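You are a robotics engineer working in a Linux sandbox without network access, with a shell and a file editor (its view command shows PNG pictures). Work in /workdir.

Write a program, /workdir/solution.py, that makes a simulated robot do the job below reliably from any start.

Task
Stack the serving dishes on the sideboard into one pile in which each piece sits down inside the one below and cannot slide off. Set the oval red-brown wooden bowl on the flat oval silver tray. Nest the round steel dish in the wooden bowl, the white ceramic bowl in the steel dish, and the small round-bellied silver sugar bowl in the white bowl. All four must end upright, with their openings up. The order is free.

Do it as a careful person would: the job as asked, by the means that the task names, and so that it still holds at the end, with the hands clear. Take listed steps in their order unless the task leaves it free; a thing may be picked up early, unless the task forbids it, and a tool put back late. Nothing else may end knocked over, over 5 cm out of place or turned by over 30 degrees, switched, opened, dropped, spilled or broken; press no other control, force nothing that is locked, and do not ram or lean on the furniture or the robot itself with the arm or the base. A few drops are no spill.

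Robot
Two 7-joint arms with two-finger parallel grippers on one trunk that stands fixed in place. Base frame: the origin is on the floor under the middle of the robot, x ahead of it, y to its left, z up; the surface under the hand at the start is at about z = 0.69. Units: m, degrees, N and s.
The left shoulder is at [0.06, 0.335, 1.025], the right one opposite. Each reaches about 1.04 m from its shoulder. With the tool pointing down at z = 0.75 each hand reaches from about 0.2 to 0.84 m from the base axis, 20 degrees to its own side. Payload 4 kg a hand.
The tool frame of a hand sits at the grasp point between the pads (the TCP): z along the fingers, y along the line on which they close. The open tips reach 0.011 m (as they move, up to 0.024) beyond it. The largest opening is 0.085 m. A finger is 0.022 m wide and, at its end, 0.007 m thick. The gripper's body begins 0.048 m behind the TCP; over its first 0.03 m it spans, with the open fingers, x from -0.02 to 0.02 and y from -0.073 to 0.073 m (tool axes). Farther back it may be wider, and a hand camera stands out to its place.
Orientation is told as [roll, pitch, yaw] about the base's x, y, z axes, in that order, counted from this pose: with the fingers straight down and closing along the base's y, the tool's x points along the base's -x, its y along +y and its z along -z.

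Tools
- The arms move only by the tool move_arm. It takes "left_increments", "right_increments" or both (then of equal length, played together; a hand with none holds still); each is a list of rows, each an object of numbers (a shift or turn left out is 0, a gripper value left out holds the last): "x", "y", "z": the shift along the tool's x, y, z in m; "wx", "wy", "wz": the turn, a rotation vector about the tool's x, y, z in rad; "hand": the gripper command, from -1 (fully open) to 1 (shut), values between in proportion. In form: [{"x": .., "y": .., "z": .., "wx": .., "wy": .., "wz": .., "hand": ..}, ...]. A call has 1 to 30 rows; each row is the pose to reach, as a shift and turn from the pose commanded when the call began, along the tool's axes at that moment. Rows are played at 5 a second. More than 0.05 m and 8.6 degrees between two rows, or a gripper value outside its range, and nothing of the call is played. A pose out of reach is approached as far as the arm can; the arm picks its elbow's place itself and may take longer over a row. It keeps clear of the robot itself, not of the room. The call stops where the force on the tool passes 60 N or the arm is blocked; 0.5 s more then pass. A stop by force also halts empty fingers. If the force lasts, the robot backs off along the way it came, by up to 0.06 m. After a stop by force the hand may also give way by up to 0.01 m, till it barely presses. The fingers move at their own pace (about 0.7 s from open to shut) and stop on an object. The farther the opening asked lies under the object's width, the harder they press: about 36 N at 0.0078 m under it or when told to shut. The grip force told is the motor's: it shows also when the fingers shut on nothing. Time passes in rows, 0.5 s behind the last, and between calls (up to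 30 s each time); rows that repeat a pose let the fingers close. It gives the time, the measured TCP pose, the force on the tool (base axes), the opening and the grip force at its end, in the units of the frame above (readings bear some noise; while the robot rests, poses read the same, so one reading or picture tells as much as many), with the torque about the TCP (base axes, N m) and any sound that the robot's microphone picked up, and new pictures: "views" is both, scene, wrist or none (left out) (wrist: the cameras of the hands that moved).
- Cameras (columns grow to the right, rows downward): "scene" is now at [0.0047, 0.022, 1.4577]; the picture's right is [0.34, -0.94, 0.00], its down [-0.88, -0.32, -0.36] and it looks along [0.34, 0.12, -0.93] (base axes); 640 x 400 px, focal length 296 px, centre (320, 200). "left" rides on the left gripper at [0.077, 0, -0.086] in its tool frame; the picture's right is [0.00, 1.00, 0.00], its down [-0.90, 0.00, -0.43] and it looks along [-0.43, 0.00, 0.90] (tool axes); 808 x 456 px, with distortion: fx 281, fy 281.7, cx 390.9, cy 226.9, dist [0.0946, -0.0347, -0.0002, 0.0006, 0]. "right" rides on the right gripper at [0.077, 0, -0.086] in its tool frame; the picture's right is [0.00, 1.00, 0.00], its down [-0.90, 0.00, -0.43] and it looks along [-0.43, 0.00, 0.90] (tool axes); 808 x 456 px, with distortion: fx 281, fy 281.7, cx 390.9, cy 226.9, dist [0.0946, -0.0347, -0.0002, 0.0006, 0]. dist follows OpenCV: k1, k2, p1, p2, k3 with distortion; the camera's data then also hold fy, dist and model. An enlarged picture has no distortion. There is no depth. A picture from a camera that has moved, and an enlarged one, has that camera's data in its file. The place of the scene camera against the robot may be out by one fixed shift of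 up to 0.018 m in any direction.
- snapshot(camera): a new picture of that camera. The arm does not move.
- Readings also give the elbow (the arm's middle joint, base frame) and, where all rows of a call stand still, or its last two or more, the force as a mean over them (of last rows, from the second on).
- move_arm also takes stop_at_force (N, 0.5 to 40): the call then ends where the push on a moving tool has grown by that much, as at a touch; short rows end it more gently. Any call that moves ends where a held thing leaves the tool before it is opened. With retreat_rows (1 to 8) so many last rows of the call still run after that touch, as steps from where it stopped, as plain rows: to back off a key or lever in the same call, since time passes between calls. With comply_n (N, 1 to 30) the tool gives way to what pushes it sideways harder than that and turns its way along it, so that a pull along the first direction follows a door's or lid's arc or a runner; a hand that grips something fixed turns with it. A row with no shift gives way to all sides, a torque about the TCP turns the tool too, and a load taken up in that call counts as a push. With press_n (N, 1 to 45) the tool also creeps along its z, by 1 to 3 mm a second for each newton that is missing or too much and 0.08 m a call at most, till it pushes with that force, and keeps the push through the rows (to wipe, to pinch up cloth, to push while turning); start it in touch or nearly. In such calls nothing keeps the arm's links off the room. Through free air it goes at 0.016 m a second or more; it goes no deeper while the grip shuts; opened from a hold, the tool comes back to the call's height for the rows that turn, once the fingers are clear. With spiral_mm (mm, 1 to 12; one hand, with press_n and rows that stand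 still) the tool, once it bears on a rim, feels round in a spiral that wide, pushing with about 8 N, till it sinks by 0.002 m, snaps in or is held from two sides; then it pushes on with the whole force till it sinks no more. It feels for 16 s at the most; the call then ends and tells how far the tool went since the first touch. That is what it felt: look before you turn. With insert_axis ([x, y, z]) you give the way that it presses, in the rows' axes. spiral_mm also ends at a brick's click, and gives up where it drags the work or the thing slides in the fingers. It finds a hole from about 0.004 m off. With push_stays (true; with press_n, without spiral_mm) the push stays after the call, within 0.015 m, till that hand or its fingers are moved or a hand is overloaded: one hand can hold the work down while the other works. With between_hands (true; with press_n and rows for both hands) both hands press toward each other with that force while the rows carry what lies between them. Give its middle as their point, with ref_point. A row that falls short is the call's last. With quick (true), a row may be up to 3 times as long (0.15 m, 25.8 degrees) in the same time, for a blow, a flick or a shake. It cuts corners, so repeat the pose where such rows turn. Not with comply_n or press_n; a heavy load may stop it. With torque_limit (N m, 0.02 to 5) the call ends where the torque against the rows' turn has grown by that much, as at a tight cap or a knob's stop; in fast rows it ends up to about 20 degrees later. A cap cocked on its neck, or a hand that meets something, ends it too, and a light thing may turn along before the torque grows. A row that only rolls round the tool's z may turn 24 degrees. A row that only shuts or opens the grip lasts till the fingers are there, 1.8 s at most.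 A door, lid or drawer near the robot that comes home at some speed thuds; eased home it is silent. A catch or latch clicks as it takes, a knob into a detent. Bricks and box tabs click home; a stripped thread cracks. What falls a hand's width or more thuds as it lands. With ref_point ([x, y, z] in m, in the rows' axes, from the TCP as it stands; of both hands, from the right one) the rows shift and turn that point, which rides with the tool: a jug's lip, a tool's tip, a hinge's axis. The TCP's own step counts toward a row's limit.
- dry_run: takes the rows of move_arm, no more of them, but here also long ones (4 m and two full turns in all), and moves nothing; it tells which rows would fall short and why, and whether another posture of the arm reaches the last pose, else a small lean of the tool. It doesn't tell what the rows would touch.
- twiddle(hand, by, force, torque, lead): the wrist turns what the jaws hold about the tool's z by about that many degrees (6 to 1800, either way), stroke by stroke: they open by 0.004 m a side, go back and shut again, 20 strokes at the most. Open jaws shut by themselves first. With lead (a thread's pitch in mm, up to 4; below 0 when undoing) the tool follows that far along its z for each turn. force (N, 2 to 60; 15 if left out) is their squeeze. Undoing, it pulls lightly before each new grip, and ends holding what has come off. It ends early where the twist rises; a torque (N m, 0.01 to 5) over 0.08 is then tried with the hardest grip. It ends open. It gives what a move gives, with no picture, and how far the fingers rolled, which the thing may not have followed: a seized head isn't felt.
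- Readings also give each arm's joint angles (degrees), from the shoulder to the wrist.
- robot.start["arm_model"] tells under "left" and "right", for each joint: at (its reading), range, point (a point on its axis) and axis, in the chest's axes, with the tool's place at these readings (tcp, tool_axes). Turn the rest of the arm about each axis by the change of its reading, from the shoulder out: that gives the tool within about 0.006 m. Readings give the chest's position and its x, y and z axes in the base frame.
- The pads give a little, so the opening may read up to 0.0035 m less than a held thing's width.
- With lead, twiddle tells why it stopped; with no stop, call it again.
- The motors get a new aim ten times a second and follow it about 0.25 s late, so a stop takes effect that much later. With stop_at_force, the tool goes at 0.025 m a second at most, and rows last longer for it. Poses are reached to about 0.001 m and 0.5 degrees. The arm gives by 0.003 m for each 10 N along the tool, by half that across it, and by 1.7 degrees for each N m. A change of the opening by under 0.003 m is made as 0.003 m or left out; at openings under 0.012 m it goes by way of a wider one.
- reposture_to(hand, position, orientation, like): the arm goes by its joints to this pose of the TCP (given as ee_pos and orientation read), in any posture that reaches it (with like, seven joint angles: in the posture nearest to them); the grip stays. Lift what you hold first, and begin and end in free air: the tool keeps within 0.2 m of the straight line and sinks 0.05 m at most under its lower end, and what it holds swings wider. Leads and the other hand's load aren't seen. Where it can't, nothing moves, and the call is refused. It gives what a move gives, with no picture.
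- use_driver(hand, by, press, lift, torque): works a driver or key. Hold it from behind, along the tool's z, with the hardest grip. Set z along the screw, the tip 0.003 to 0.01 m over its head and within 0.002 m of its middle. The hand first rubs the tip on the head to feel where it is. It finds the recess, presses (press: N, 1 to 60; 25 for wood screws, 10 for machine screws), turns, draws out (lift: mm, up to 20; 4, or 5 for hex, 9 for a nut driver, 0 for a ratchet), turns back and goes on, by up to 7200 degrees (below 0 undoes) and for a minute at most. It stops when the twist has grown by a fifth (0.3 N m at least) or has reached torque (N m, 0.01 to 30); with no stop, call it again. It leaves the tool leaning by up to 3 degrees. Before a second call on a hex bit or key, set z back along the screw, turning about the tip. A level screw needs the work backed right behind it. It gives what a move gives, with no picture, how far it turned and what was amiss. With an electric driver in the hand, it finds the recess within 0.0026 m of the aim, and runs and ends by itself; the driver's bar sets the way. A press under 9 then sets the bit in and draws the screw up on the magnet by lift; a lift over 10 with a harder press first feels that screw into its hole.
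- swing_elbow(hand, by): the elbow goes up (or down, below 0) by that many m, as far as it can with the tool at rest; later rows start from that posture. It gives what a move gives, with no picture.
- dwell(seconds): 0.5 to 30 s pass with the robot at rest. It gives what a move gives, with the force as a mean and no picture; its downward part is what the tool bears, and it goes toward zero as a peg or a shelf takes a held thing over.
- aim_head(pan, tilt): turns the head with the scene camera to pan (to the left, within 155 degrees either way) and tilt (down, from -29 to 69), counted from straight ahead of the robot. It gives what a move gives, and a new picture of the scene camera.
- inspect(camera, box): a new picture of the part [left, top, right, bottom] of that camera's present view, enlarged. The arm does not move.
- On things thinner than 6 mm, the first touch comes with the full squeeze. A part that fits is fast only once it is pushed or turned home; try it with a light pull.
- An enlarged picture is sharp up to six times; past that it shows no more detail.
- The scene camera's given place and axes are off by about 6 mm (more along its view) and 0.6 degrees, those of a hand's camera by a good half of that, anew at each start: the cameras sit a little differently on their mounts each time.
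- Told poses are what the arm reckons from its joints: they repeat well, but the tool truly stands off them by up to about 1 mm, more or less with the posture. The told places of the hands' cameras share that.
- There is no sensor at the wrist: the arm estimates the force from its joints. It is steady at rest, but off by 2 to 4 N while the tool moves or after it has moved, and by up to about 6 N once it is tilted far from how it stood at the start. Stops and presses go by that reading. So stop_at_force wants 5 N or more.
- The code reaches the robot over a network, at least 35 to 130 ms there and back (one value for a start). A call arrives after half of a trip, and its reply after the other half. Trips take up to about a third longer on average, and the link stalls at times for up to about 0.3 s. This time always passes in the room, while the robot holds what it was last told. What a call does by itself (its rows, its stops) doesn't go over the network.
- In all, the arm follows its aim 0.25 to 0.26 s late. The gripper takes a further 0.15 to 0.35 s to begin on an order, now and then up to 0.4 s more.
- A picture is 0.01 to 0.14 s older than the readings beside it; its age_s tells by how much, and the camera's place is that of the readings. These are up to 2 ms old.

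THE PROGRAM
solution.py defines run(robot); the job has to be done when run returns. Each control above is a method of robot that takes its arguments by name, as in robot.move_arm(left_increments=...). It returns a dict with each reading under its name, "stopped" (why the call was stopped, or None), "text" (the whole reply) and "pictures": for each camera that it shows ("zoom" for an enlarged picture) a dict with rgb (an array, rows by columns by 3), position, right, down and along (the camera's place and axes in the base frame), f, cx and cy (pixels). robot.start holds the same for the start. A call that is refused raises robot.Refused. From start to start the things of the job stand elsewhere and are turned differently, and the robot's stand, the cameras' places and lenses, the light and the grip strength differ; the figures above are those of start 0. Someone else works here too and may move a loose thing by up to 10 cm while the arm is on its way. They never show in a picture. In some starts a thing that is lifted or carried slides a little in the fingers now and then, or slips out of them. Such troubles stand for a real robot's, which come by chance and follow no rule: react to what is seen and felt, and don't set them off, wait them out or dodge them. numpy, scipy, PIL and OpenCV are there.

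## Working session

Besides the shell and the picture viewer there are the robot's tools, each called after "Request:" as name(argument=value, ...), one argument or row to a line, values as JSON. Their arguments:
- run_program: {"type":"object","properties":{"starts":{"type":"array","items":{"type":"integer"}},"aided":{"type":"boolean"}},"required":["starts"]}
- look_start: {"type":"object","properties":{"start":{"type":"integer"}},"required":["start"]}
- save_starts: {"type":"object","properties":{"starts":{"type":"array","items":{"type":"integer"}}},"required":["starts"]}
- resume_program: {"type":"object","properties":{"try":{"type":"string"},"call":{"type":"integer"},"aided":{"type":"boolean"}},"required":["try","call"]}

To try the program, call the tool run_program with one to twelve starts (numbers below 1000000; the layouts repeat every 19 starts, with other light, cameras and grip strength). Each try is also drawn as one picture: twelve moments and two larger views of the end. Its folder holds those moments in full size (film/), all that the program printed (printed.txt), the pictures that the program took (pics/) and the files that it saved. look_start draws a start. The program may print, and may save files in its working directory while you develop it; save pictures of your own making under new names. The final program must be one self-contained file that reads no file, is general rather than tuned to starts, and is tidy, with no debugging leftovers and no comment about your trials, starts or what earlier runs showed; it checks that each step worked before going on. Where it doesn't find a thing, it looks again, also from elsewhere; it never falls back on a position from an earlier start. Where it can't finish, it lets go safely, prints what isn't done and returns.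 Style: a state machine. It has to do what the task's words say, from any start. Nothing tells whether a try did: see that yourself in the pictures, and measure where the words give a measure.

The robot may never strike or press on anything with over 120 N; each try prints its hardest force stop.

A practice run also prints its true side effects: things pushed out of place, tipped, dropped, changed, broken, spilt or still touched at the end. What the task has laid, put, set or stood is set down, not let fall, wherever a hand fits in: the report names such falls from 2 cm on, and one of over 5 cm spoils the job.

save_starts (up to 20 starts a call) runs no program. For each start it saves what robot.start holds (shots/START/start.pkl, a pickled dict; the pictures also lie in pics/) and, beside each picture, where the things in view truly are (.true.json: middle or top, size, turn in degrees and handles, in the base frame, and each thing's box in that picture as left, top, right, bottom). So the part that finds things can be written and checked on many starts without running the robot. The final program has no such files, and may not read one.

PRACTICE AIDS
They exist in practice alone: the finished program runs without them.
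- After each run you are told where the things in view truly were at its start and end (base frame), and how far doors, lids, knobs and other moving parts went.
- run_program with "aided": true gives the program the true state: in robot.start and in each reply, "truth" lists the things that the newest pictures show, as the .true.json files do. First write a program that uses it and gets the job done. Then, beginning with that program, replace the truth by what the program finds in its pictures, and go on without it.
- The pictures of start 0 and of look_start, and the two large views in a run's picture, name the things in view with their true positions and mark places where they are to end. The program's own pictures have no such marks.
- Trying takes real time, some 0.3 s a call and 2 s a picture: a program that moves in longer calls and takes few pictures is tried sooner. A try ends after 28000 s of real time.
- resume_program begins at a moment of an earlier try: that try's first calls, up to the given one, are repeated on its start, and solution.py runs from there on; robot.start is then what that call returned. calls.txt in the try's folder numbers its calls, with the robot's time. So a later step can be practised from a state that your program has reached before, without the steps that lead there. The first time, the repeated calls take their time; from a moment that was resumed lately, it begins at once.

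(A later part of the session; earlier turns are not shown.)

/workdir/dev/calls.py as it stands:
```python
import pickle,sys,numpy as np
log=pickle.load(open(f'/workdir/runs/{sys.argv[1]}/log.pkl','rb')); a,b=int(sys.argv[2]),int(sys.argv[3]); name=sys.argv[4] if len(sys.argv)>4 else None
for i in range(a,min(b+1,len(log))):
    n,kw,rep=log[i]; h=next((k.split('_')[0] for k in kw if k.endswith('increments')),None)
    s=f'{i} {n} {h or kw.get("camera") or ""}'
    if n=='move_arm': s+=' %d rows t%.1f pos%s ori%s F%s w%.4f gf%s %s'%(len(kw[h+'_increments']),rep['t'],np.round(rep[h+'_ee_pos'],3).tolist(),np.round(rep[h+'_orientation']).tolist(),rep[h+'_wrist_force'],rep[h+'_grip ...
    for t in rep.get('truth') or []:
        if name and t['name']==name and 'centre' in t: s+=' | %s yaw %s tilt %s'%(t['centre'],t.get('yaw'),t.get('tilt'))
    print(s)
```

Request:
run_program(
  starts=[46,47,48,49,51,52],
  aided=true,
)

```text
start 46: the program ran to its end; ended at 889 s after 383 calls; force stops 0; side effects: none; picture: runs/029_start46/film.png
truly, at the start (base frame, m): wooden bowl middle [0.358, -0.24, 0.719], turned 112.0 degrees; silver tray middle [0.381, 0.176, 0.695], turned -92.0 degrees; steel parts dish middle [0.35, -0.629, 0.711], turned -87.0 degrees; wooden bowl top [0.358, -0.24, 0.698], turned 112.0 degrees; water bowl middle [0.553, -0.533, 0.719], turned -180.0 degrees; parts dish top [0.35, -0.629, 0.704], turned -87.0 degrees; silver sugar bowl middle [0.383, 0.457, 0.729], turned -77.0 degrees; water bowl top [0.553, -0.533, 0.695], turned -180.0 degrees; top left small parts cabinet drawer middle [0.559, -0.675, 0.938], slid to 0.0 (shut 0.0, open 0.125); second left small parts cabinet drawer middle [0.559, -0.675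, 0.865], slid to 0.0 (shut 0.0, open 0.125); top second small parts cabinet drawer middle [0.559, -0.772, 0.938], slid to 0.0 (shut 0.0, open 0.125); third left small parts cabinet drawer middle [0.559, -0.675, 0.792], slid to 0.0 (shut 0.0, open 0.125); second second small parts cabinet drawer middle [0.559, -0.772, 0.865], slid to 0.0 (shut 0.0, open 0.125); candle lantern middle [0.6, -0.147, 0.792], turned -86.0 degrees; pillar candle middle [0.6, -0.147, 0.751], turned -90.0 degrees; third second small parts cabinet drawer middle [0.559, -0.772, 0.792], slid to 0.0 (shut 0.0, open 0.125)
truly, at the end (base frame, m): wooden bowl middle [0.381, 0.168, 0.722], turned -74.0 degrees; silver tray middle [0.381, 0.176, 0.695], turned -92.0 degrees; steel parts dish middle [0.38, 0.168, 0.738], turned -57.0 degrees; wooden bowl top [0.381, 0.168, 0.701], turned -74.0 degrees; water bowl middle [0.382, 0.167, 0.764], turned -171.0 degrees; parts dish top [0.38, 0.168, 0.731], turned -57.0 degrees; silver sugar bowl middle [0.386, 0.163, 0.778], turned -35.0 degrees; water bowl top [0.383, 0.168, 0.74], turned -171.0 degrees; loudspeaker middle [0.559, 0.345, 0.825], turned -86.0 degrees; speaker volume knob middle [0.462, 0.368, 0.736], turned to 0.0 degrees (shut 0.0, open 270.0); pepper shaker middle [0.552, -0.331, 0.734], turned -90.0 degrees; salt shaker middle [0.564, -0.281, 0.734], turned -90.0 degrees
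truly, parts that move: top left small parts cabinet drawer slides from 0 (shut) to 125 (open) mm: 0 at the start, 0 to 0 on the way, 0 at the end; second left small parts cabinet drawer slides from 0 (shut) to 125 (open) mm: 0 at the start, 0 to 0 on the way, 0 at the end; top second small parts cabinet drawer slides from 0 (shut) to 125 (open) mm: 0 at the start, 0 to 0 on the way, 0 at the end; third left small parts cabinet drawer slides from 0 (shut) to 125 (open) mm: 0 at the start, 0 to 0 on the way, 0 at the end; second second small parts cabinet drawer slides from 0 (shut) to 125 (open) mm: 0 at the start, 0 to 0 on the way, 0 at the end; third second small parts cabinet drawer slides from 0 (shut) to 125 (open) mm: 0 at the start, 0 to 0 on the way, 0 at the end; bottom left small parts cabinet drawer slides from 0 (shut) to 125 (open) mm: 0 at the start, 0 to 0 on the way, 0 at the end; speaker volume knob turns from 0 (shut) to 270 (open) degrees: 0 at the start, 0 to 0 on the way, 0 at the end
The steel dish slipped out.
The steel dish doesn't sit right.
The white bowl isn't between the fingers.
The white bowl slipped out.
The white bowl has to go to a free spot first.
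The steel dish doesn't sit right.
The sugar bowl slipped out.
The sugar bowl has to go to a free spot first.
The pile is complete.

start 47: the program ran to its end; ended at 583 s after 258 calls; force stops 0; side effects: none; picture: runs/029_start47/film.png
truly, at the start (base frame, m): wooden bowl middle [0.285, -0.095, 0.719], turned 87.0 degrees; silver tray middle [0.331, 0.226, 0.695], turned -92.0 degrees; steel parts dish middle [0.349, -0.398, 0.711], turned -83.0 degrees; wooden bowl top [0.285, -0.095, 0.698], turned 87.0 degrees; water bowl middle [0.544, -0.436, 0.719], turned -178.0 degrees; parts dish top [0.349, -0.398, 0.704], turned -83.0 degrees; silver sugar bowl middle [0.347, 0.59, 0.729], turned 4.0 degrees; water bowl top [0.544, -0.436, 0.695], turned -178.0 degrees; top left small parts cabinet drawer middle [0.509, -0.625, 0.938], slid to 0.0 (shut 0.0, open 0.125); second left small parts cabinet drawer middle [0.509, -0.625, 0.865], slid to 0.0 (shut 0.0, open 0.125); top second small parts cabinet drawer middle [0.509, -0.722, 0.938], slid to 0.0 (shut 0.0, open 0.125); sealed napkin carton middle [0.488, 0.135, 0.764], turned -87.0 degrees; second second small parts cabinet drawer middle [0.509, -0.722, 0.865], slid to 0.0 (shut 0.0, open 0.125); third left small parts cabinet drawer middle [0.509, -0.625, 0.792], slid to 0.0 (shut 0.0, open 0.125); napkin stand middle [0.488, 0.14, 0.767], turned -87.0 degrees; candle lantern middle [0.55, -0.097, 0.792], turned -86.0 degrees
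truly, at the end (base frame, m): wooden bowl middle [0.33, 0.226, 0.722], turned -88.0 degrees; silver tray middle [0.331, 0.226, 0.695], turned -92.0 degrees; steel parts dish middle [0.33, 0.228, 0.739], turned -82.0 degrees; wooden bowl top [0.33, 0.226, 0.701], turned -88.0 degrees; water bowl middle [0.329, 0.199, 0.766], turned -116.0 degrees; silver sugar bowl middle [0.335, 0.206, 0.78], turned 41.0 degrees; water bowl top [0.328, 0.199, 0.742], turned -116.0 degrees; loudspeaker middle [0.499, 0.414, 0.825], turned -93.0 degrees; speaker volume knob middle [0.405, 0.449, 0.736], turned to 0.0 degrees (shut 0.0, open 270.0); sealed napkin carton middle [0.488, 0.135, 0.764], turned -87.0 degrees; pepper shaker middle [0.502, -0.281, 0.734], turned -90.0 degrees; top left small parts cabinet drawer middle [0.509, -0.625, 0.938], slid to 0.0 (shut 0.0, open 0.125); salt shaker middle [0.514, -0.231, 0.734], turned -90.0 degrees; napkin stand middle [0.488, 0.14, 0.767], turned -87.0 degrees; second left small parts cabinet drawer middle [0.509, -0.625, 0.865], slid to 0.0 (shut 0.0, open 0.125)
truly, parts that move: top left small parts cabinet drawer slides from 0 (shut) to 125 (open) mm: 0 at the start, 0 to 0 on the way, 0 at the end; second left small parts cabinet drawer slides from 0 (shut) to 125 (open) mm: 0 at the start, 0 to 0 on the way, 0 at the end; top second small parts cabinet drawer slides from 0 (shut) to 125 (open) mm: 0 at the start, 0 to 0 on the way, 0 at the end; second second small parts cabinet drawer slides from 0 (shut) to 125 (open) mm: 0 at the start, 0 to 0 on the way, 0 at the end; third left small parts cabinet drawer slides from 0 (shut) to 125 (open) mm: 0 at the start, 0 to 0 on the way, 0 at the end; third second small parts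 cabinet drawer slides from 0 (shut) to 125 (open) mm: 0 at the start, 0 to 0 on the way, 0 at the end; bottom left small parts cabinet drawer slides from 0 (shut) to 125 (open) mm: 0 at the start, 0 to 0 on the way, 0 at the end; second third small parts cabinet drawer slides from 0 (shut) to 125 (open) mm: 0 at the start, 0 to 0 on the way, 0 at the end
The white bowl slipped out.
The sugar bowl slipped out.
The sugar bowl has to go to a free spot first.
The pile is complete.

start 48: the program ran to its end; ended at 1391 s after 619 calls; force stops 0; side effects: none; picture: runs/029_start48/film.png
truly, at the start (base frame, m): wooden bowl middle [0.394, -0.149, 0.719], turned -98.0 degrees; silver tray middle [0.381, 0.176, 0.695], turned -92.0 degrees; steel parts dish middle [0.36, -0.565, 0.711], turned -58.0 degrees; wooden bowl top [0.394, -0.149, 0.698], turned -98.0 degrees; water bowl middle [0.611, -0.493, 0.719], turned 23.0 degrees; parts dish top [0.36, -0.565, 0.704], turned -58.0 degrees; silver sugar bowl middle [0.348, 0.423, 0.729], turned 131.0 degrees; water bowl top [0.611, -0.493, 0.695], turned 23.0 degrees; top left small parts cabinet drawer middle [0.559, -0.675, 0.938], slid to 0.0 (shut 0.0, open 0.125); second left small parts cabinet drawer middle [0.559, -0.675, 0.865], slid to 0.0 (shut 0.0, open 0.125); top second small parts cabinet drawer middle [0.559, -0.772, 0.938], slid to 0.0 (shut 0.0, open 0.125); third left small parts cabinet drawer middle [0.559, -0.675, 0.792], slid to 0.0 (shut 0.0, open 0.125); second second small parts cabinet drawer middle [0.559, -0.772, 0.865], slid to 0.0 (shut 0.0, open 0.125); third second small parts cabinet drawer middle [0.559, -0.772, 0.792], slid to 0.0 (shut 0.0, open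 0.125); sealed napkin carton middle [0.538, 0.085, 0.764], turned -87.0 degrees; bottom left small parts cabinet drawer middle [0.559, -0.675, 0.719], slid to 0.0 (shut 0.0, open 0.125)
truly, at the end (base frame, m): wooden bowl middle [0.382, 0.18, 0.722], turned -96.0 degrees; silver tray middle [0.382, 0.179, 0.695], turned -91.0 degrees; steel parts dish middle [0.382, 0.178, 0.737], turned -48.0 degrees; wooden bowl top [0.382, 0.18, 0.701], turned -96.0 degrees; water bowl middle [0.382, 0.178, 0.76], turned 83.0 degrees; parts dish top [0.382, 0.179, 0.73], turned -48.0 degrees; silver sugar bowl middle [0.383, 0.185, 0.774], turned 82.0 degrees; water bowl top [0.382, 0.178, 0.736], turned 83.0 degrees; loudspeaker middle [0.549, 0.364, 0.825], turned -93.0 degrees; speaker volume knob middle [0.455, 0.399, 0.736], turned to 0.0 degrees (shut 0.0, open 270.0); pepper shaker middle [0.552, -0.331, 0.734], turned -90.0 degrees; salt shaker middle [0.564, -0.281, 0.734], turned -90.0 degrees
truly, parts that move: top left small parts cabinet drawer slides from 0 (shut) to 125 (open) mm: 0 at the start, 0 to 0 on the way, 0 at the end; second left small parts cabinet drawer slides from 0 (shut) to 125 (open) mm: 0 at the start, 0 to 0 on the way, 0 at the end; top second small parts cabinet drawer slides from 0 (shut) to 125 (open) mm: 0 at the start, 0 to 0 on the way, 0 at the end; third left small parts cabinet drawer slides from 0 (shut) to 125 (open) mm: 0 at the start, 0 to 0 on the way, 0 at the end; second second small parts cabinet drawer slides from 0 (shut) to 125 (open) mm: 0 at the start, 0 to 0 on the way, 0 at the end; third second small parts cabinet drawer slides from 0 (shut) to 125 (open) mm: 0 at the start, 0 to 0 on the way, 0 at the end;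 bottom left small parts cabinet drawer slides from 0 (shut) to 125 (open) mm: 0 at the start, 0 to 0 on the way, 0 at the end; speaker volume knob turns from 0 (shut) to 270 (open) degrees: 0 at the start, 0 to 0 on the way, 0 at the end
The wooden bowl slipped out.
The wooden bowl doesn't sit right.
The steel dish isn't where it was.
The steel dish slipped out.
The steel dish has to go to a free spot first.
The white bowl slipped out.
The white bowl has to go to a free spot first.
The white bowl isn't between the fingers.
The white bowl has to go to a free spot first.
The sugar bowl slipped out.
The sugar bowl has to go to a free spot first.
The fingers met something at the sugar bowl.
The sugar bowl has to go to a free spot first.
The white bowl has to go to a free spot first.
The steel dish has to go to a free spot first.
The wooden bowl doesn't sit right.
The pile is complete.

start 49: the program ran to its end; ended at 728 s after 323 calls; force stops 0; side effects: wooden bowl was dropped, not set down; wooden bowl was let fall 5 cm into its place; picture: runs/029_start49/film.png
truly, at the start (base frame, m): wooden bowl middle [0.371, -0.197, 0.719], turned 0.0 degrees; silver tray middle [0.326, 0.238, 0.695], turned -89.0 degrees; steel parts dish middle [0.317, -0.465, 0.711], turned -89.0 degrees; wooden bowl top [0.371, -0.197, 0.698], turned 0.0 degrees; water bowl middle [0.596, -0.544, 0.719], turned 50.0 degrees; parts dish top [0.317, -0.465, 0.704], turned -89.0 degrees; silver sugar bowl middle [0.32, 0.446, 0.729], turned 174.0 degrees; water bowl top [0.596, -0.544, 0.695], turned 50.0 degrees; top left small parts cabinet drawer middle [0.559, -0.674, 0.938], slid to 0.0 (shut 0.0, open 0.125); second left small parts cabinet drawer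 middle [0.559, -0.674, 0.865], slid to 0.0 (shut 0.0, open 0.125); top second small parts cabinet drawer middle [0.559, -0.771, 0.938], slid to 0.0 (shut 0.0, open 0.125); second second small parts cabinet drawer middle [0.559, -0.771, 0.865], slid to 0.0 (shut 0.0, open 0.125); third left small parts cabinet drawer middle [0.559, -0.674, 0.792], slid to 0.0 (shut 0.0, open 0.125); moth sticker middle [0.315, -0.005, 0.691], its own corners [[0.31, 0.041, 0.69], [0.27, -0.017, 0.69], [0.319, -0.051, 0.69], [0.359, 0.006, 0.69]], 100% lying open; sealed napkin carton middle [0.537, 0.085, 0.764], turned -87.0 degrees; top third small parts cabinet drawer middle [0.559, -0.868, 0.938], slid to 0.0 (shut 0.0, open 0.125)
truly, at the end (base frame, m): wooden bowl middle [0.323, 0.252, 0.722], turned 88.0 degrees; silver tray middle [0.326, 0.238, 0.695], turned -89.0 degrees; steel parts dish middle [0.323, 0.243, 0.737], turned -97.0 degrees; wooden bowl top [0.323, 0.252, 0.701], turned 88.0 degrees; water bowl middle [0.323, 0.246, 0.761], turned -180.0 degrees; parts dish top [0.323, 0.242, 0.73], turned -97.0 degrees; silver sugar bowl middle [0.322, 0.257, 0.774], turned 171.0 degrees; water bowl top [0.324, 0.243, 0.737], turned -180.0 degrees; loudspeaker middle [0.549, 0.364, 0.825], turned -93.0 degrees; speaker volume knob middle [0.455, 0.399, 0.736], turned to 0.0 degrees (shut 0.0, open 270.0); pepper shaker middle [0.552, -0.33, 0.734], turned -90.0 degrees; salt shaker middle [0.564, -0.281, 0.734], turned -90.0 degrees
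truly, parts that move: top left small parts cabinet drawer slides from 0 (shut) to 125 (open) mm: 0 at the start, 0 to 0 on the way, 0 at the end; second left small parts cabinet drawer slides from 0 (shut) to 125 (open) mm: 0 at the start, 0 to 0 on the way, 0 at the end; top second small parts cabinet drawer slides from 0 (shut) to 125 (open) mm: 0 at the start, 0 to 0 on the way, 0 at the end; second second small parts cabinet drawer slides from 0 (shut) to 125 (open) mm: 0 at the start, 0 to 0 on the way, 0 at the end; third left small parts cabinet drawer slides from 0 (shut) to 125 (open) mm: 0 at the start, 0 to 0 on the way, 0 at the end; top third small parts cabinet drawer slides from 0 (shut) to 125 (open) mm: 0 at the start, 0 to 0 on the way, 0 at the end; third second small parts cabinet drawer slides from 0 (shut) to 125 (open) mm: 0 at the start, 0 to 0 on the way, 0 at the end; speaker volume knob turns from 0 (shut) to 270 (open) degrees: 0 at the start, 0 to 0 on the way, 0 at the end
The wooden bowl slipped out.
The wooden bowl doesn't sit right.
The white bowl slipped out.
The white bowl has to go to a free spot first.
The steel dish doesn't sit right.
The fingers missed the steel dish.
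The white bowl slipped out.
The sugar bowl slipped out.
The sugar bowl doesn't sit right.
The pile is complete.

start 51: the program ran to its end; ended at 449 s after 211 calls; force stops 0; side effects: none; picture: runs/029_start51/film.png
truly, at the start (base frame, m): wooden bowl middle [0.394, -0.199, 0.719], turned -98.0 degrees; silver tray middle [0.381, 0.126, 0.695], turned -92.0 degrees; steel parts dish middle [0.37, -0.47, 0.711], turned -90.0 degrees; wooden bowl top [0.394, -0.199, 0.698], turned -98.0 degrees; water bowl middle [0.544, -0.536, 0.719], turned -86.0 degrees; parts dish top [0.37, -0.47, 0.704], turned -90.0 degrees; silver sugar bowl middle [0.382, 0.464, 0.729], turned 177.0 degrees; water bowl top [0.544, -0.536, 0.695], turned -86.0 degrees; top left small parts cabinet drawer middle [0.559, -0.725, 0.938], slid to 0.0 (shut 0.0, open 0.125); second left small parts cabinet drawer middle [0.559, -0.725, 0.865], slid to 0.0 (shut 0.0, open 0.125); sealed napkin carton middle [0.537, 0.035, 0.764], turned -87.0 degrees; top second small parts cabinet drawer middle [0.559, -0.822, 0.938], slid to 0.0 (shut 0.0, open 0.125); third left small parts cabinet drawer middle [0.559, -0.725, 0.792], slid to 0.0 (shut 0.0, open 0.125); second second small parts cabinet drawer middle [0.559, -0.822, 0.865], slid to 0.0 (shut 0.0, open 0.125); napkin stand middle [0.538, 0.04, 0.767], turned -87.0 degrees; moth sticker middle [0.315, -0.055, 0.691], its own corners [[0.31, -0.009, 0.69], [0.27, -0.067, 0.69], [0.319, -0.101, 0.69], [0.359, -0.044, 0.69]], 100% lying open
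truly, at the end (base frame, m): wooden bowl middle [0.389, 0.114, 0.722], turned -91.0 degrees; silver tray middle [0.381, 0.126, 0.695], turned -92.0 degrees; steel parts dish middle [0.389, 0.115, 0.736], turned -96.0 degrees; water bowl middle [0.389, 0.117, 0.76], turned -66.0 degrees; parts dish top [0.39, 0.115, 0.729], turned -96.0 degrees; silver sugar bowl middle [0.382, 0.118, 0.774], turned 178.0 degrees; water bowl top [0.39, 0.116, 0.736], turned -66.0 degrees; loudspeaker middle [0.549, 0.314, 0.825], turned -93.0 degrees; speaker volume knob middle [0.455, 0.349, 0.736], turned to 0.0 degrees (shut 0.0, open 270.0); pepper shaker middle [0.552, -0.381, 0.734], turned -90.0 degrees; salt shaker middle [0.564, -0.331, 0.734], turned -90.0 degrees
truly, parts that move: top left small parts cabinet drawer slides from 0 (shut) to 125 (open) mm: 0 at the start, 0 to 0 on the way, 0 at the end; second left small parts cabinet drawer slides from 0 (shut) to 125 (open) mm: 0 at the start, 0 to 0 on the way, 0 at the end; top second small parts cabinet drawer slides from 0 (shut) to 125 (open) mm: 0 at the start, 0 to 0 on the way, 0 at the end; third left small parts cabinet drawer slides from 0 (shut) to 125 (open) mm: 0 at the start, 0 to 0 on the way, 0 at the end; second second small parts cabinet drawer slides from 0 (shut) to 125 (open) mm: 0 at the start, 0 to 0 on the way, 0 at the end; speaker volume knob turns from 0 (shut) to 270 (open) degrees: 0 at the start, 0 to 0 on the way, 0 at the end; top sideboard drawer slides from 0 (shut) to 300 (open) mm: 0 at the start, 0 to 0 on the way, 0 at the end; window end sideboard door turns from 0 (shut) to 100 (open) degrees: 0 at the start, 0 to 0 on the way, 0 at the end
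The wooden bowl slipped out.
The white bowl isn't where it was.
The sugar bowl slipped out.
The sugar bowl doesn't sit right.
The pile is complete.

start 52: the program ran to its end; ended at 647 s after 272 calls; force stops 0; side effects: sugar bowl tipped; picture: runs/029_start52/film.png
truly, at the start (base frame, m): wooden bowl middle [0.335, -0.174, 0.719], turned -86.0 degrees; silver tray middle [0.381, 0.176, 0.695], turned -92.0 degrees; steel parts dish middle [0.339, -0.466, 0.711], turned 66.0 degrees; wooden bowl top [0.335, -0.174, 0.698], turned -86.0 degrees; water bowl middle [0.529, -0.48, 0.719], turned -87.0 degrees; parts dish top [0.339, -0.466, 0.704], turned 66.0 degrees; silver sugar bowl middle [0.363, 0.427, 0.729], turned 43.0 degrees; water bowl top [0.529, -0.48, 0.695], turned -87.0 degrees; top left small parts cabinet drawer middle [0.559, -0.675, 0.938], slid to 0.0 (shut 0.0, open 0.125); second left small parts cabinet drawer middle [0.559, -0.675, 0.865], slid to 0.0 (shut 0.0, open 0.125); top second small parts cabinet drawer middle [0.559, -0.772, 0.938], slid to 0.0 (shut 0.0, open 0.125); third left small parts cabinet drawer middle [0.559, -0.675, 0.792], slid to 0.0 (shut 0.0, open 0.125); second second small parts cabinet drawer middle [0.559, -0.772, 0.865], slid to 0.0 (shut 0.0, open 0.125); third second small parts cabinet drawer middle [0.559, -0.772, 0.792], slid to 0.0 (shut 0.0, open 0.125); bottom left small parts cabinet drawer middle [0.559, -0.675, 0.719], slid to 0.0 (shut 0.0, open 0.125); sealed napkin carton middle [0.538, 0.085, 0.764], turned -87.0 degrees
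truly, at the end (base frame, m): wooden bowl middle [0.371, 0.168, 0.722], turned 83.0 degrees; silver tray middle [0.381, 0.176, 0.695], turned -92.0 degrees; steel parts dish middle [0.371, 0.166, 0.737], turned 57.0 degrees; wooden bowl top [0.371, 0.168, 0.701], turned 83.0 degrees; water bowl middle [0.372, 0.166, 0.761], turned -51.0 degrees; parts dish top [0.371, 0.167, 0.73], turned 57.0 degrees; water bowl top [0.372, 0.166, 0.737], turned -51.0 degrees; loudspeaker middle [0.549, 0.364, 0.825], turned -93.0 degrees; speaker volume knob middle [0.455, 0.399, 0.736], turned to 0.0 degrees (shut 0.0, open 270.0); pepper shaker middle [0.552, -0.331, 0.734], turned -90.0 degrees; salt shaker middle [0.564, -0.281, 0.734], turned -90.0 degrees
truly, parts that move: top left small parts cabinet drawer slides from 0 (shut) to 125 (open) mm: 0 at the start, 0 to 0 on the way, 0 at the end; second left small parts cabinet drawer slides from 0 (shut) to 125 (open) mm: 0 at the start, 0 to 0 on the way, 0 at the end; top second small parts cabinet drawer slides from 0 (shut) to 125 (open) mm: 0 at the start, 0 to 0 on the way, 0 at the end; third left small parts cabinet drawer slides from 0 (shut) to 125 (open) mm: 0 at the start, 0 to 0 on the way, 0 at the end; second second small parts cabinet drawer slides from 0 (shut) to 125 (open) mm: 0 at the start, 0 to 0 on the way, 0 at the end; third second small parts cabinet drawer slides from 0 (shut) to 125 (open) mm: 0 at the start, 0 to 0 on the way, 0 at the end; bottom left small parts cabinet drawer slides from 0 (shut) to 125 (open) mm: 0 at the start, 0 to 0 on the way, 0 at the end; speaker volume knob turns from 0 (shut) to 270 (open) degrees: 0 at the start, 0 to 0 on the way, 0 at the end
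The steel dish slipped out.
The white bowl slipped out.
The white bowl doesn't sit right.
The sugar bowl slipped out.
Not found: sugar bowl
```

```bash
cd /workdir; for r in 46 47; do echo == $r; grep -E "FAULT|>>>|MOVED|LEANT|SHORT|SOUND|SURVEY" runs/029_start$r/trace.txt | sed 's/ | tray.*//; s/(\(left\|right\) hand): the force on the tool.*/touch/' | cut -c1-250; done
```

```text
== 46
 44 129s CARRY  HELD 1.57,1.58,1.56,1.52/0.6 e0,-3,0 t0/1 y-3 lean-20 pitch1 deep25
 62 163s SURVEY sugar 1.72/2.0 e-1,4,-1 y2 | white 1.40/1.3 e0,-1,0 | steel 1.09/1.4 1.09/1.4 0.48/1.4 0.94/1.4 0.15/3.7 e0,0,0 | wood 1.42/3.5 e2,0,-3 y-1
 84 208s CARRY  HELD 1.40,1.40,1.39,1.24/1.5 e2,1,0 t0/1 lean-21 pitch1 deep21 | wood 1.38/1.5 e0,3,-3 y-1 | FAULT steel let go 0.066 from the target at [0.388 0.113 0.807] -> [0.382, 0.116, 0.762] tilt 7
 87 212s CARRY  HELD 0.44,1.61,1.61,1.55/1.5 e0,1,0 t9/7 lean-29 pitch1 deep9 | wood 1.34/1.1 e0,6,-3 y0 | **MOVED@87 wooden bowl [0.382, 0.177, 0.722]->[0.386, 0.166, 0.722] yaw -91.0->-73.0 tilt 0 | !!@87  row 5 (right hand): the held thing left th
 87 212s CARRY  >>> The steel dish slipped out.
 99 235s SURVEY sugar 1.61/3.0 e2,2,-1 y-1 | white 1.77/0.9 e0,-1,0 | steel 1.02/3.9 1.55/4.0 0.72/4.0 0.35/4.0 1.54/3.9 e1,2,-2 t11/12 | wood 0.92/3.1 0.96/3.2 0.77/2.1 0.47/3.3 T1.02/3.2 T1.01/2.3 e-5,2,-3 y-8
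102 250s CHOOSE >>> The steel dish doesn't sit right. | left steel->wood side -90->-81 yaw 0->9
109 266s GRIP   **MOVED@108 wooden bowl [0.384, 0.165, 0.725]->[0.386, 0.171, 0.722] yaw -72.0->-74.0 tilt 0 | w0.0052 Fz-3
115 280s LOWER  **MOVED@115 wooden bowl [0.386, 0.168, 0.722]->[0.381, 0.166, 0.722] yaw -73.0->-73.0 tilt 0 | !!@115  row 17 touch
128 306s SURVEY sugar 1.38/2.0 e1,4,-1 y-1 | white 1.70/1.6 e0,-1,0 | steel 1.28/2.9 e1,3,0 t0/3 | wood c0.89 c0.74 e0,2,-3 y-8
136 326s REACH  1.67/0.9 e-1,-1,0 | 0.23/0.8 e46,-20,0 | **MOVED@135 water bowl [0.553, -0.533, 0.719]->[0.494, -0.509, 0.719] yaw -180.0->-178.0 tilt 0 | >>> The white bowl isn't between the fingers.
147 347s SURVEY sugar 1.56/2.0 e-2,2,-1 y2 | white 0.32/1.9 1.67/1.8 0.35/1.9 0.99/1.7 0.83/2.8 e-1,0,0 | steel 1.41/3.0 e0,2,0 t0/3 | wood c0.91 c0.82 e0,2,-3 y-8
169 389s CARRY  HELD 1.55,1.59,1.59,1.56/1.1 e1,-2,0 t0/1 lean-13 pitch1 deep23 | steel 1.42/1.4 e0,3,0 t0/3 | **MOVED@167 steel parts dish [0.38, 0.17, 0.738]->[0.378, 0.176, 0.74] yaw -58.0->-56.0 tilt 27 | FAULT white let go 0.063 from the target 
169 389s CARRY  >>> The white bowl slipped out.
181 412s SURVEY sugar 1.56/2.0 e-2,2,-1 y2 | white 1.12/3.9 0.89/4.0 0.71/4.0 0.46/4.0 1.55/3.8 e1,-1,0 t14/14 | steel 1.08/2.0 0.77/1.9 0.66/1.2 0.42/2.4 1.07/2.0 T1.11/2.0 T1.01/2.1 e2,-5,0 t16/27 | wood 0.81/2.0 0.74/2.0 0.68/2.2 0.47/1.7 T0.87/1.
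184 437s CHOOSE >>> The white bowl has to go to a free spot first. | left white->None side -89->-90 yaw -1->-0
210 490s SURVEY sugar 1.65/1.0 e-3,2,-1 y2 | white 1.63/3.3 e1,1,0 | steel 1.45/2.5 e1,1,0 t25/26 | wood 0.93/1.9 0.92/1.9 0.72/1.7 0.48/1.6 T0.96/1.9 T0.95/1.6 e0,1,-3 y-8
213 504s CHOOSE >>> The steel dish doesn't sit right. | left steel->wood side 82->84 yaw -4->-6
238 559s SURVEY sugar 1.41/1.2 e0,3,-1 y2 | white 1.69/4.0 e1,1,0 | steel 1.49/3.9 e1,1,0 t0/1 | wood c0.88 c0.82 e0,0,-3 y-8
270 621s SURVEY sugar 1.52/2.0 e1,5,-1 y-1 | white 1.38/3.2 e-1,2,-4 t0/2 | steel  e1,1,0 t0/2 | wood c0.73 c0.62 e0,0,-3 y-7
289 654s CARRY  HELD 1.02,1.01,1.01,0.78/1.0 e1,0,1 t1/1 y-7 lean17 pitch-0 deep22 | white 1.40/1.1 e2,7,-4 t0/2 | FAULT sugar let go 0.123 from the target at [0.38  0.288 0.885] -> [0.403, 0.351, 0.729] tilt 60
289 654s CARRY  >>> The sugar bowl slipped out.
300 674s SURVEY sugar 0.15/3.3 0.42/3.3 0.27/3.2 0.36/3.9 0.52/3.2 T0.64/3.8 T0.67/3.6 T0.70/2.7 T0.69/3.3 T0.71/2.6 T0.55/3.2 NONE | white 1.49/3.1 e0,2,-4 t0/2 | steel  e1,2,0 t0/2 | wood c0.69 c0.61 e0,0,-3 y-7
330 780s CHOOSE >>> The sugar bowl has to go to a free spot first. | left sugar->None side -149->-152 yaw 157->124
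339 803s CARRY  HELD 0.56/1.3 e-4,6,-4 t68/72 y83 lean16 pitch25 deep18 | **MOVED@339 speaker volume knob [0.455, 0.398, 0.736]->[0.462, 0.368, 0.736] yaw None->None tilt None | **MOVED@339 loudspeaker [0.549, 0.363, 0.825]->[0.559, 0.345, 0.825] yaw
355 835s SURVEY sugar 1.64/2.9 e1,2,-1 y0 | white 1.43/3.1 e-1,2,-4 t0/2 | steel  e1,2,0 t0/2 | wood c0.74 c0.63 e0,0,-3 y-7
383 888s SURVEY sugar 1.46/3.9 e-1,5,-3 t0/2 y-1 | white c1.19 c1.19 e-1,2,-4 t0/2 | steel  e1,2,0 t0/2 | wood c0.80 c0.65 e0,0,-3 y-7
383 888s CHOOSE >>> The pile is complete.
== 47
 51 139s CARRY  HELD 1.29,1.31,1.27,1.19/1.1 e2,0,0 t0/1 y-2 lean-20 pitch0 deep26
 66 166s SURVEY sugar 1.85/2.0 e0,1,-1 y2 | white 1.37/1.6 e1,-1,0 | steel 1.41/2.4 e0,0,0 | wood 1.33/3.4 e1,-3,0 y-1
 88 206s CARRY  HELD 1.39,1.40,1.40,1.10/1.5 e0,1,0 t1/1 lean-20 pitch0 deep21 | wood 1.35/1.5 e-1,-2,0 y0 | FAULT steel let go 0.087 from the target at [0.336 0.142 0.811] -> [0.336, 0.143, 0.777] tilt 3
108 244s SURVEY sugar 1.51/3.0 e-2,0,-1 y2 | white 1.36/1.6 e0,-1,0 | steel 1.50/3.6 e0,0,1 t0/2 | wood c0.97 c0.96 e1,-2,0 y-2
130 291s CARRY  HELD 0.40,1.62,1.64,1.64/1.3 e0,-1,1 t5/5 lean-20 pitch3 deep7 | steel 1.41/1.2 e0,-1,1 t0/2 | FAULT white let go 0.038 from the target at [0.33  0.195 0.835] -> [0.329, 0.2, 0.767] tilt 5
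130 291s CARRY  >>> The white bowl slipped out.
142 314s SURVEY sugar 1.78/2.0 e-1,0,-1 y2 | white 1.16/3.5 e2,-4,-7 t0/5 | steel  e1,-31,0 t0/14 | wood c0.65 c0.84 e1,-2,0 y-2
161 348s CARRY  HELD 1.00,1.02,0.96,0.93/1.0 e0,1,-1 t0/2 y-1 lean15 pitch-1 deep22 | white 1.18/1.2 e0,6,-7 t0/5 | FAULT sugar let go 0.132 from the target at [0.315 0.334 0.885] -> [0.26, 0.421, 0.724] tilt 60
161 348s CARRY  >>> The sugar bowl slipped out.
172 368s SURVEY sugar 0.16/3.0 0.46/4.0 0.42/4.0 0.42/3.7 0.44/3.3 T0.77/3.3 T0.80/2.6 T0.77/2.8 T0.78/3.4 T0.82/3.3 T0.68/3.8 NONE | white 1.31/3.1 e0,3,-7 t0/5 | steel  e1,-31,0 t0/14 | wood c0.63 c0.81 e1,-2,0 y-2
202 474s CHOOSE >>> The sugar bowl has to go to a free spot first. | left sugar->None side -155->-150 yaw 123->120
227 527s SURVEY sugar 1.63/2.8 e-1,0,-1 y3 | white 1.27/2.6 e-1,3,-7 t0/5 | steel  e1,-31,0 t0/14 | wood c0.58 c0.69 e1,-2,0 y-2
258 583s SURVEY sugar 1.49/3.7 e-1,2,-5 t0/1 y0 | white c0.91 c0.90 e-1,4,-6 t0/1 | steel  e1,-32,-1 t0/18 | wood c0.56 c0.74 e1,-2,0 y-2
258 583s CHOOSE >>> The pile is complete.
```

```bash
cd /workdir && echo == 48; grep -E "FAULT|>>>|MOVED|LEANT|SHORT|SOUND|SURVEY|SWEEP" runs/029_start48/trace.txt | sed -E 's/\((left|right) hand\): the force on the tool[^|]*/touch/; s/HELD [^|]*\|//; s/ T?[0-9]\.[0-9]+\/[0-9.]+//g' | cut -c1-230
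```

```text
== 48
 24  60s SWEEP  sugar e-1,-1,-1 y1 | white e1,-1,0 | steel e0,0,0 | wood e1,-2,0 y-1 | tray e0,-1,1
 44 119s CARRY   tray e0,2,1 | FAULT wood let go 0.107 from the target at [0.384 0.069 0.777] -> [0.39, 0.067, 0.73] tilt 3
 47 125s CARRY  >>> The wooden bowl slipped out.
 58 147s SURVEY sugar e-2,0,-1 y1 | white e0,-1,0 | steel e0,-1,0 | wood e0,-2,0 y1 | tray c0.73 e1,1,1
 61 156s CHOOSE >>> The wooden bowl doesn't sit right. | right wood->tray side 163->178 yaw -107->-92
 87 206s SURVEY sugar e-3,0,-1 y-2 | white e1,-2,0 | steel e1,-1,0 | wood e0,-1,0 y0 | tray c1.21 c1.20 e1,1,1
 93 221s REACH  e-38,-34,-13 t19/0 | **MOVED@92 steel parts dish [0.36, -0.565, 0.711]->[0.412, -0.514, 0.711] yaw -58.0->-59.0 tilt 0 | >>> The steel dish isn't where it was.
101 237s SURVEY sugar e-2,1,-1 y1 | white e0,-1,0 | steel e0,0,0 | wood e-1,-2,0 y0 | tray c1.23 c1.20 e1,1,1
123 281s CARRY   wood e-1,-1,0 y0 | **MOVED@122 wooden bowl [0.382, 0.18, 0.722]->[0.388, 0.168, 0.736] yaw -92.0->-95.0 tilt 17 | FAULT steel let go 0.135 from the target at [0.396 0.048 0.81 ] -> [0.409, 0.01, 0.729] tilt 30
123 281s CARRY  >>> The steel dish slipped out.
136 306s SURVEY sugar e-2,-1,-1 y-2 | white e0,-2,0 | steel e0,-1,1 t29/30 | wood e0,-1,-2 t18/18 y-0 | tray e-3,-1,1
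139 327s CHOOSE >>> The steel dish has to go to a free spot first. | left steel->None side -142->-150 yaw 125->120
146 341s GRIP   **MOVED@145 wooden bowl [0.388, 0.167, 0.737]->[0.392, 0.171, 0.737] yaw -95.0->-100.0 tilt 19 | **MOVED@146 wooden bowl [0.392, 0.171, 0.737]->[0.388, 0.182, 0.722] yaw -100.0->-100.0 tilt 0 | w0.0039 Fz-2
166 379s SURVEY sugar e-2,1,-1 y1 | white e0,-1,0 | steel e-1,-1,0 | wood e1,-4,0 y-0 | tray c1.18 c1.19 e-3,-1,1
198 441s SURVEY sugar e-3,-1,-1 y-2 | white e1,-2,0 | steel e0,0,3 | wood c1.02 c0.98 e0,-4,0 y-0 | tray c1.17 c0.95 e1,1,1
223 487s CARRY   steel e-1,0,3 | FAULT white let go 0.043 from the target at [0.388 0.137 0.836] -> [0.386, 0.135, 0.769] tilt 12
226 490s CARRY  >>> The white bowl slipped out.
238 514s SURVEY sugar e-3,0,-1 y-2 | white e-3,6,11 t8/16 | steel e4,-6,-13 t13/17 | wood e0,-3,0 y-0 | tray c1.27 c1.27 e1,1,1
241 529s CHOOSE >>> The white bowl has to go to a free spot first. | right white->None side -85->-90 yaw 5->-0
246 542s REACH  e1,1,0 t16/16 | e1,2,0 t16/16 | >>> The white bowl isn't between the fingers.
257 565s SURVEY sugar e1,0,-1 y1 | white e0,0,0 t16/16 | steel e1,1,-10 t20/17 | wood e0,-3,0 y-0 | tray c1.19 c1.18 e1,1,1
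260 585s CHOOSE >>> The white bowl has to go to a free spot first. | right white->None side -84->-90 yaw 6->-0
286 637s SURVEY sugar e-3,0,-1 y1 | white e0,0,0 | steel e-1,0,2 t0/7 | wood c0.81 c0.88 e0,-3,0 y-0 | tray c1.28 c1.27 e1,1,1
318 702s SURVEY sugar e-2,-1,-1 y-2 | white e0,-1,2 t0/3 | steel  e-1,0,3 t0/3 | wood c0.78 c0.77 e0,-3,0 y-0 | tray c1.28 c1.27 e1,1,1
334 732s CARRY   white e1,-2,2 t0/3 | FAULT sugar let go 0.057 from the target at [0.38  0.228 0.885] -> [0.413, 0.207, 0.778] tilt 52
334 732s CARRY  >>> The sugar bowl slipped out.
345 752s SURVEY sugar e1,2,-9 t52/52 y-155 | white e0,-1,2 t11/10 | steel e-3,-13,-3 t13/10 | wood e0,-3,0 y-0 | tray c1.29 c1.28 e1,1,1
348 787s CHOOSE >>> The sugar bowl has to go to a free spot first. | left sugar->None side 155->137 yaw 34->41
352 801s REACH  e-1,9,-8 t56/52 y-155 | **MOVED@352 wooden bowl [0.389, 0.181, 0.722]->[0.382, 0.228, 0.722] yaw -100.0->-96.0 tilt 0 | **MOVED@352 steel parts dish [0.388, 0.178, 0.736]->[0.382, 0.225, 0.735] yaw -46.0->-41.0 til
364 830s SURVEY SHORT@356 (row 10: joint 6 at its end (1 is at the shoulder); short by 0.031 m and 7. | sugar e1,4,-8 t57/57 y-155 | white e0,1,2 t0/5 | steel  e0,3,3 t0/5 | wood c0.70 NONE | tray c1.13 c1.11 e1,1,1
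389 907s SWEEP  sugar e1,3,-9 t56/57 y-155 | white e0,0,2 t0/5 | steel  e0,3,3 t0/5 | wood c0.85 e1,0,0 y-0 | tray c0.58 e1,-1,1
393 943s CHOOSE >>> The sugar bowl has to go to a free spot first. | right sugar->None side -140->-137 yaw -36->-41
421 994s SURVEY sugar e2,-1,-1 y2 | white e0,0,3 | steel  e-1,-1,3 | wood c0.89 c0.86 e0,-3,0 y-1 | tray c0.61 e2,-1,1
425 1007s CHOOSE >>> The white bowl has to go to a free spot first. | right white->None side -90->-90 yaw -0->-0
454 1064s SURVEY sugar e0,-5,-1 y-1 | white e0,-4,0 | steel e-1,0,3 | wood c0.86 c0.83 e0,-3,0 y-1 | tray c0.65 e0,-1,1
457 1073s CHOOSE >>> The steel dish has to go to a free spot first. | right steel->None side -90->-120 yaw -180->-210
489 1132s SURVEY sugar e0,-5,-1 y-1 | white e0,-3,0 | steel e-1,1,0 | wood e0,-3,0 y0 | tray c0.55 e2,-1,1
492 1140s CHOOSE >>> The wooden bowl doesn't sit right. | right wood->tray side -161->-161 yaw -84->-83
518 1191s SURVEY sugar e0,-5,-1 y2 | white e0,-4,0 | steel e0,0,0 | wood e0,-1,-3 y-1 | tray c1.27 c1.22 e2,-1,1
554 1261s SURVEY sugar e-2,0,-1 y-1 | white e-1,-2,0 | steel e-1,0,1 t0/1 | wood c1.00 c0.93 e0,-1,-3 y-1 | tray c1.18 c1.18 e2,-1,1
587 1324s SURVEY sugar e0,0,-1 y2 | white e0,-1,0 t0/1 | steel  e-1,0,1 t0/1 | wood c0.83 c0.77 e0,-1,-3 y-1 | tray c1.15 c1.14 e2,-1,1
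619 1391s SURVEY sugar e0,-1,1 t0/1 y-2 | white c1.35 c1.32 e0,-1,0 t0/1 | steel  e-1,0,1 t0/1 | wood c0.76 c0.75 e0,-1,-3 y-1 | tray c1.17 c1.11 e2,-1,1
619 1391s CHOOSE >>> The pile is complete.
```

```bash
cd /workdir && for r in 49 52; do echo == $r; grep -E "FAULT|>>>|MOVED|LEANT|SHORT|SOUND|GRIP" runs/029_start$r/trace.txt | sed -E 's/\((left|right) hand\): the force on the tool[^|]*/touch/; s/HELD [^|]*\|//; s/ T?[0-9]\.[0-9]+\/[0-9.]+//g' | cut -c1-230; done; echo; sed -n '/^3[0-4][0-9] /p' runs/029_start46/trace.txt | cut -c1-330; python3 dev/calls.py 029_start46 333 343 'silver sugar bowl'
```

```text
== 49
 35 111s GRIP   w0.0061 Fz-4
 44 126s CARRY   tray e2,-2,1 | FAULT wood let go 0.032 from the target at [0.327 0.208 0.821] -> [0.323, 0.203, 0.722] tilt 0
 44 126s CARRY  >>> The wooden bowl slipped out.
 59 160s CHOOSE >>> The wooden bowl doesn't sit right. | right wood->tray side -135->-138 yaw -66->-69
 66 174s GRIP   w0.0052 Fz-4
 95 233s GRIP   w0.0052 Fz-4
107 256s CARRY   wood e1,2,0 y0 | FAULT steel let go 0.094 from the target at [0.344 0.153 0.811] -> [0.35, 0.155, 0.779] tilt 3
137 319s GRIP   w0.0032 Fz-5
149 339s CARRY   steel e1,1,-1 t0/3 | FAULT white let go 0.105 from the target at [0.35  0.147 0.837] -> [0.346, 0.147, 0.781] tilt 0
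149 339s CARRY  >>> The white bowl slipped out.
164 377s CHOOSE >>> The white bowl has to go to a free spot first. | left white->None side -44->-45 yaw 46->45
171 392s GRIP   w0.0029 Fz-5
193 445s CHOOSE >>> The steel dish doesn't sit right. | left steel->wood side -60->-77 yaw 210->193
198 457s REACH  e0,-1,1 t21/21 | e4,0,-3 t11/9 | **MOVED@197 wooden bowl [0.327, 0.239, 0.722]->[0.324, 0.248, 0.722] yaw 93.0->91.0 tilt 0 | **MOVED@197 steel parts dish [0.327, 0.243, 0.739]->[0.324, 0.249, 0.739] yaw -101.0->-1
199 463s GRIP   >>> The fingers missed the steel dish. | w0.0235 Fz-3
222 512s GRIP   w0.0000 Fz-1
222 512s CARRY  >>> The white bowl slipped out.
244 560s GRIP   w0.0029 Fz-5
276 624s GRIP   w0.0096 Fz-3
282 633s CARRY   white e-2,1,-2 t0/1 | FAULT sugar let go 0.020 from the target at [0.327 0.263 0.884] -> [0.307, 0.273, 0.771] tilt 11
282 633s CARRY  >>> The sugar bowl slipped out.
297 674s CHOOSE >>> The sugar bowl doesn't sit right. | right sugar->white side -2->-1 yaw -92->-91
304 689s GRIP   w0.0096 Fz-4
323 728s CHOOSE >>> The pile is complete.
== 52
 36 115s GRIP   w0.0065 Fz-3
 45 131s CARRY   tray e-1,2,1 | FAULT wood let go 0.081 from the target at [0.343 0.106 0.777] -> [0.345, 0.098, 0.734] tilt 7
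 73 191s GRIP   w0.0027 Fz-6
 85 217s CARRY   wood e0,2,0 y1 | FAULT steel let go 0.046 from the target at [0.382 0.131 0.811] -> [0.384, 0.163, 0.736] tilt 1
 85 217s CARRY  >>> The steel dish slipped out.
107 266s GRIP   w0.0027 Fz-3
119 283s CARRY   steel e-1,3,2 t0/1 | FAULT white let go 0.125 from the target at [0.398 0.049 0.835] -> [0.398, 0.042, 0.776] tilt 8
119 283s CARRY  >>> The white bowl slipped out.
161 403s CHOOSE >>> The white bowl doesn't sit right. | right white->steel side 162->175 yaw -108->-95
168 422s GRIP   **MOVED@168 wooden bowl [0.383, 0.171, 0.723]->[0.378, 0.162, 0.732] yaw 78.0->72.0 tilt 8 | **MOVED@168 steel parts dish [0.382, 0.165, 0.736]->[0.38, 0.161, 0.747] yaw 50.0->50.0 tilt 7 | w0.0095 Fz-6
171 428s CARRY   steel e3,9,-9 t0/7 | **MOVED@171 wooden bowl [0.378, 0.162, 0.732]->[0.378, 0.17, 0.804] yaw 72.0->85.0 tilt 4 | **MOVED@171 steel parts dish [0.38, 0.162, 0.747]->[0.379, 0.169, 0.819] yaw 50.0->62.0 tilt 2
174 437s LOWER  **MOVED@174 wooden bowl [0.378, 0.169, 0.804]->[0.379, 0.168, 0.754] yaw 85.0->85.0 tilt 5 | **MOVED@174 steel parts dish [0.379, 0.169, 0.819]->[0.38, 0.168, 0.769] yaw 62.0->62.0 tilt 4 | w0.0095 Fz-6
179 445s RELEASE **MOVED@175 wooden bowl [0.379, 0.168, 0.754]->[0.375, 0.168, 0.729] yaw 85.0->85.0 tilt 12 | **MOVED@175 steel parts dish [0.38, 0.168, 0.769]->[0.378, 0.166, 0.744] yaw 62.0->61.0 tilt 11 | **MOVED@177 steel par
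196 485s GRIP   **MOVED@196 wooden bowl [0.373, 0.167, 0.725]->[0.371, 0.171, 0.732] yaw 86.0->85.0 tilt 11 | **MOVED@196 steel parts dish [0.372, 0.165, 0.74]->[0.37, 0.172, 0.747] yaw 61.0->60.0 tilt 6 | w0.0047 Fz-4
199 489s CARRY   steel e0,-9,-9 t0/6 | **MOVED@199 wooden bowl [0.371, 0.172, 0.732]->[0.371, 0.168, 0.722] yaw 85.0->83.0 tilt 0 | **MOVED@199 steel parts dish [0.37, 0.172, 0.747]->[0.37, 0.166, 0.737] yaw 60.0->57.0 tilt 6
229 548s GRIP   w0.0100 Fz-5
235 557s CARRY   white e0,3,-1 | FAULT sugar let go 0.134 from the target at [0.351 0.273 0.885] -> [0.331, 0.293, 0.039] tilt 60
235 557s CARRY  >>> The sugar bowl slipped out.
272 647s SWEEP  sugar NONE | white e0,2,-1 | steel  e2,0,1 t0/2 | wood c0.89 c0.88 e1,2,0 y-0 | tray c1.26 c1.26 e0,3,1 | >>> Not found: sugar bowl

300 674s SURVEY sugar 0.15/3.3 0.42/3.3 0.27/3.2 0.36/3.9 0.52/3.2 T0.64/3.8 T0.67/3.6 T0.70/2.7 T0.69/3.3 T0.71/2.6 T0.55/3.2 NONE | white 1.49/3.1 e0,2,-4 t0/2 | steel  e1,2,0 t0/2 | wood c0.69 c0.61 e0,0,-3 y-7 | tray c1.36 c1.26 e2,0,1
326 742s SWEEP  sugar 0.18/5.2 0.29/6.1 0.36/4.1 0.32/4.2 0.33/5.2 T0.49/6.6 T1.04/5.6 T0.52/6.7 T0.47/6.5 T0.58/5.2 T0.48/4.0 e2,3,-2 t58/60 y84 | white 1.46/5.8 e1,0,-4 t0/2 | steel  e1,2,0 t0/2 | wood c0.75 c0.70 e0,0,-3 y-7 | tray c1.23 c1.23 e2,0,1
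330 780s CHOOSE >>> The sugar bowl has to go to a free spot first. | left sugar->None side -149->-152 yaw 157->124
334 793s REACH  2.36/0.9 e-3,-4,1 t67/60 y83
336 796s GRIP   w0.0095 Fz-4
339 803s CARRY  HELD 0.56/1.3 e-4,6,-4 t68/72 y83 lean16 pitch25 deep18 | **MOVED@339 speaker volume knob [0.455, 0.398, 0.736]->[0.462, 0.368, 0.736] yaw None->None tilt None | **MOVED@339 loudspeaker [0.549, 0.363, 0.825]->[0.559, 0.345, 0.825] yaw -93.0->-86.0 tilt 0
341 803s CARRY  HELD 0.86,1.14,1.13,1.12/1.0 e-2,8,-4 t9/7 y82 lean16 pitch33 deep11
343 812s LOWER  w0.0095 Fz3
333 snapshot left | [0.403, 0.351, 0.729] yaw -18.0 tilt 60
334 move_arm left 21 rows t793.4 pos[0.393, 0.379, 0.775] ori[89.0, 15.0, 174.0] F[-0.1, 6.4, 0.6] w0.0360 gf0.0  | [0.403, 0.351, 0.729] yaw -18.0 tilt 60
335 move_arm left 3 rows t795.1 pos[0.392, 0.379, 0.775] ori[89.0, 15.0, 174.0] F[-3.0, 6.3, 0.3] w0.0095 gf20.5  | [0.403, 0.341, 0.734] yaw -19.0 tilt 72
336 move_arm left 4 rows t796.5 pos[0.392, 0.378, 0.8] ori[89.0, 15.0, 174.0] F[-0.2, 3.9, -3.5] w0.0095 gf20.6  | [0.403, 0.34, 0.759] yaw -19.0 tilt 72
337 snapshot left | [0.403, 0.34, 0.759] yaw -19.0 tilt 72
338 snapshot right | [0.403, 0.34, 0.759] yaw -19.0 tilt 72
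339 move_arm left 27 rows t803.0 pos[0.361, 0.37, 0.841] ori[17.0, 25.0, 127.0] F[-1.1, 2.6, -1.2] w0.0095 gf20.2  | [0.399, 0.37, 0.798] yaw -37.0 tilt 7
340 snapshot left | [0.399, 0.37, 0.798] yaw -37.0 tilt 7
341 snapshot right | [0.398, 0.37, 0.798] yaw -37.0 tilt 7
342 move_arm left 30 rows t810.6 pos[0.36, 0.376, 0.776] ori[19.0, 33.0, 128.0] F[0.7, 0.3, -1.0] w0.0095 gf20.9  | [0.4, 0.371, 0.736] yaw -37.0 tilt 15
343 move_arm left 3 rows t811.8 pos[0.36, 0.377, 0.776] ori[19.0, 33.0, 128.0] F[-0.3, 1.4, 2.9] w0.0095 gf20.9  | [0.4, 0.372, 0.736] yaw -36.0 tilt 15
```

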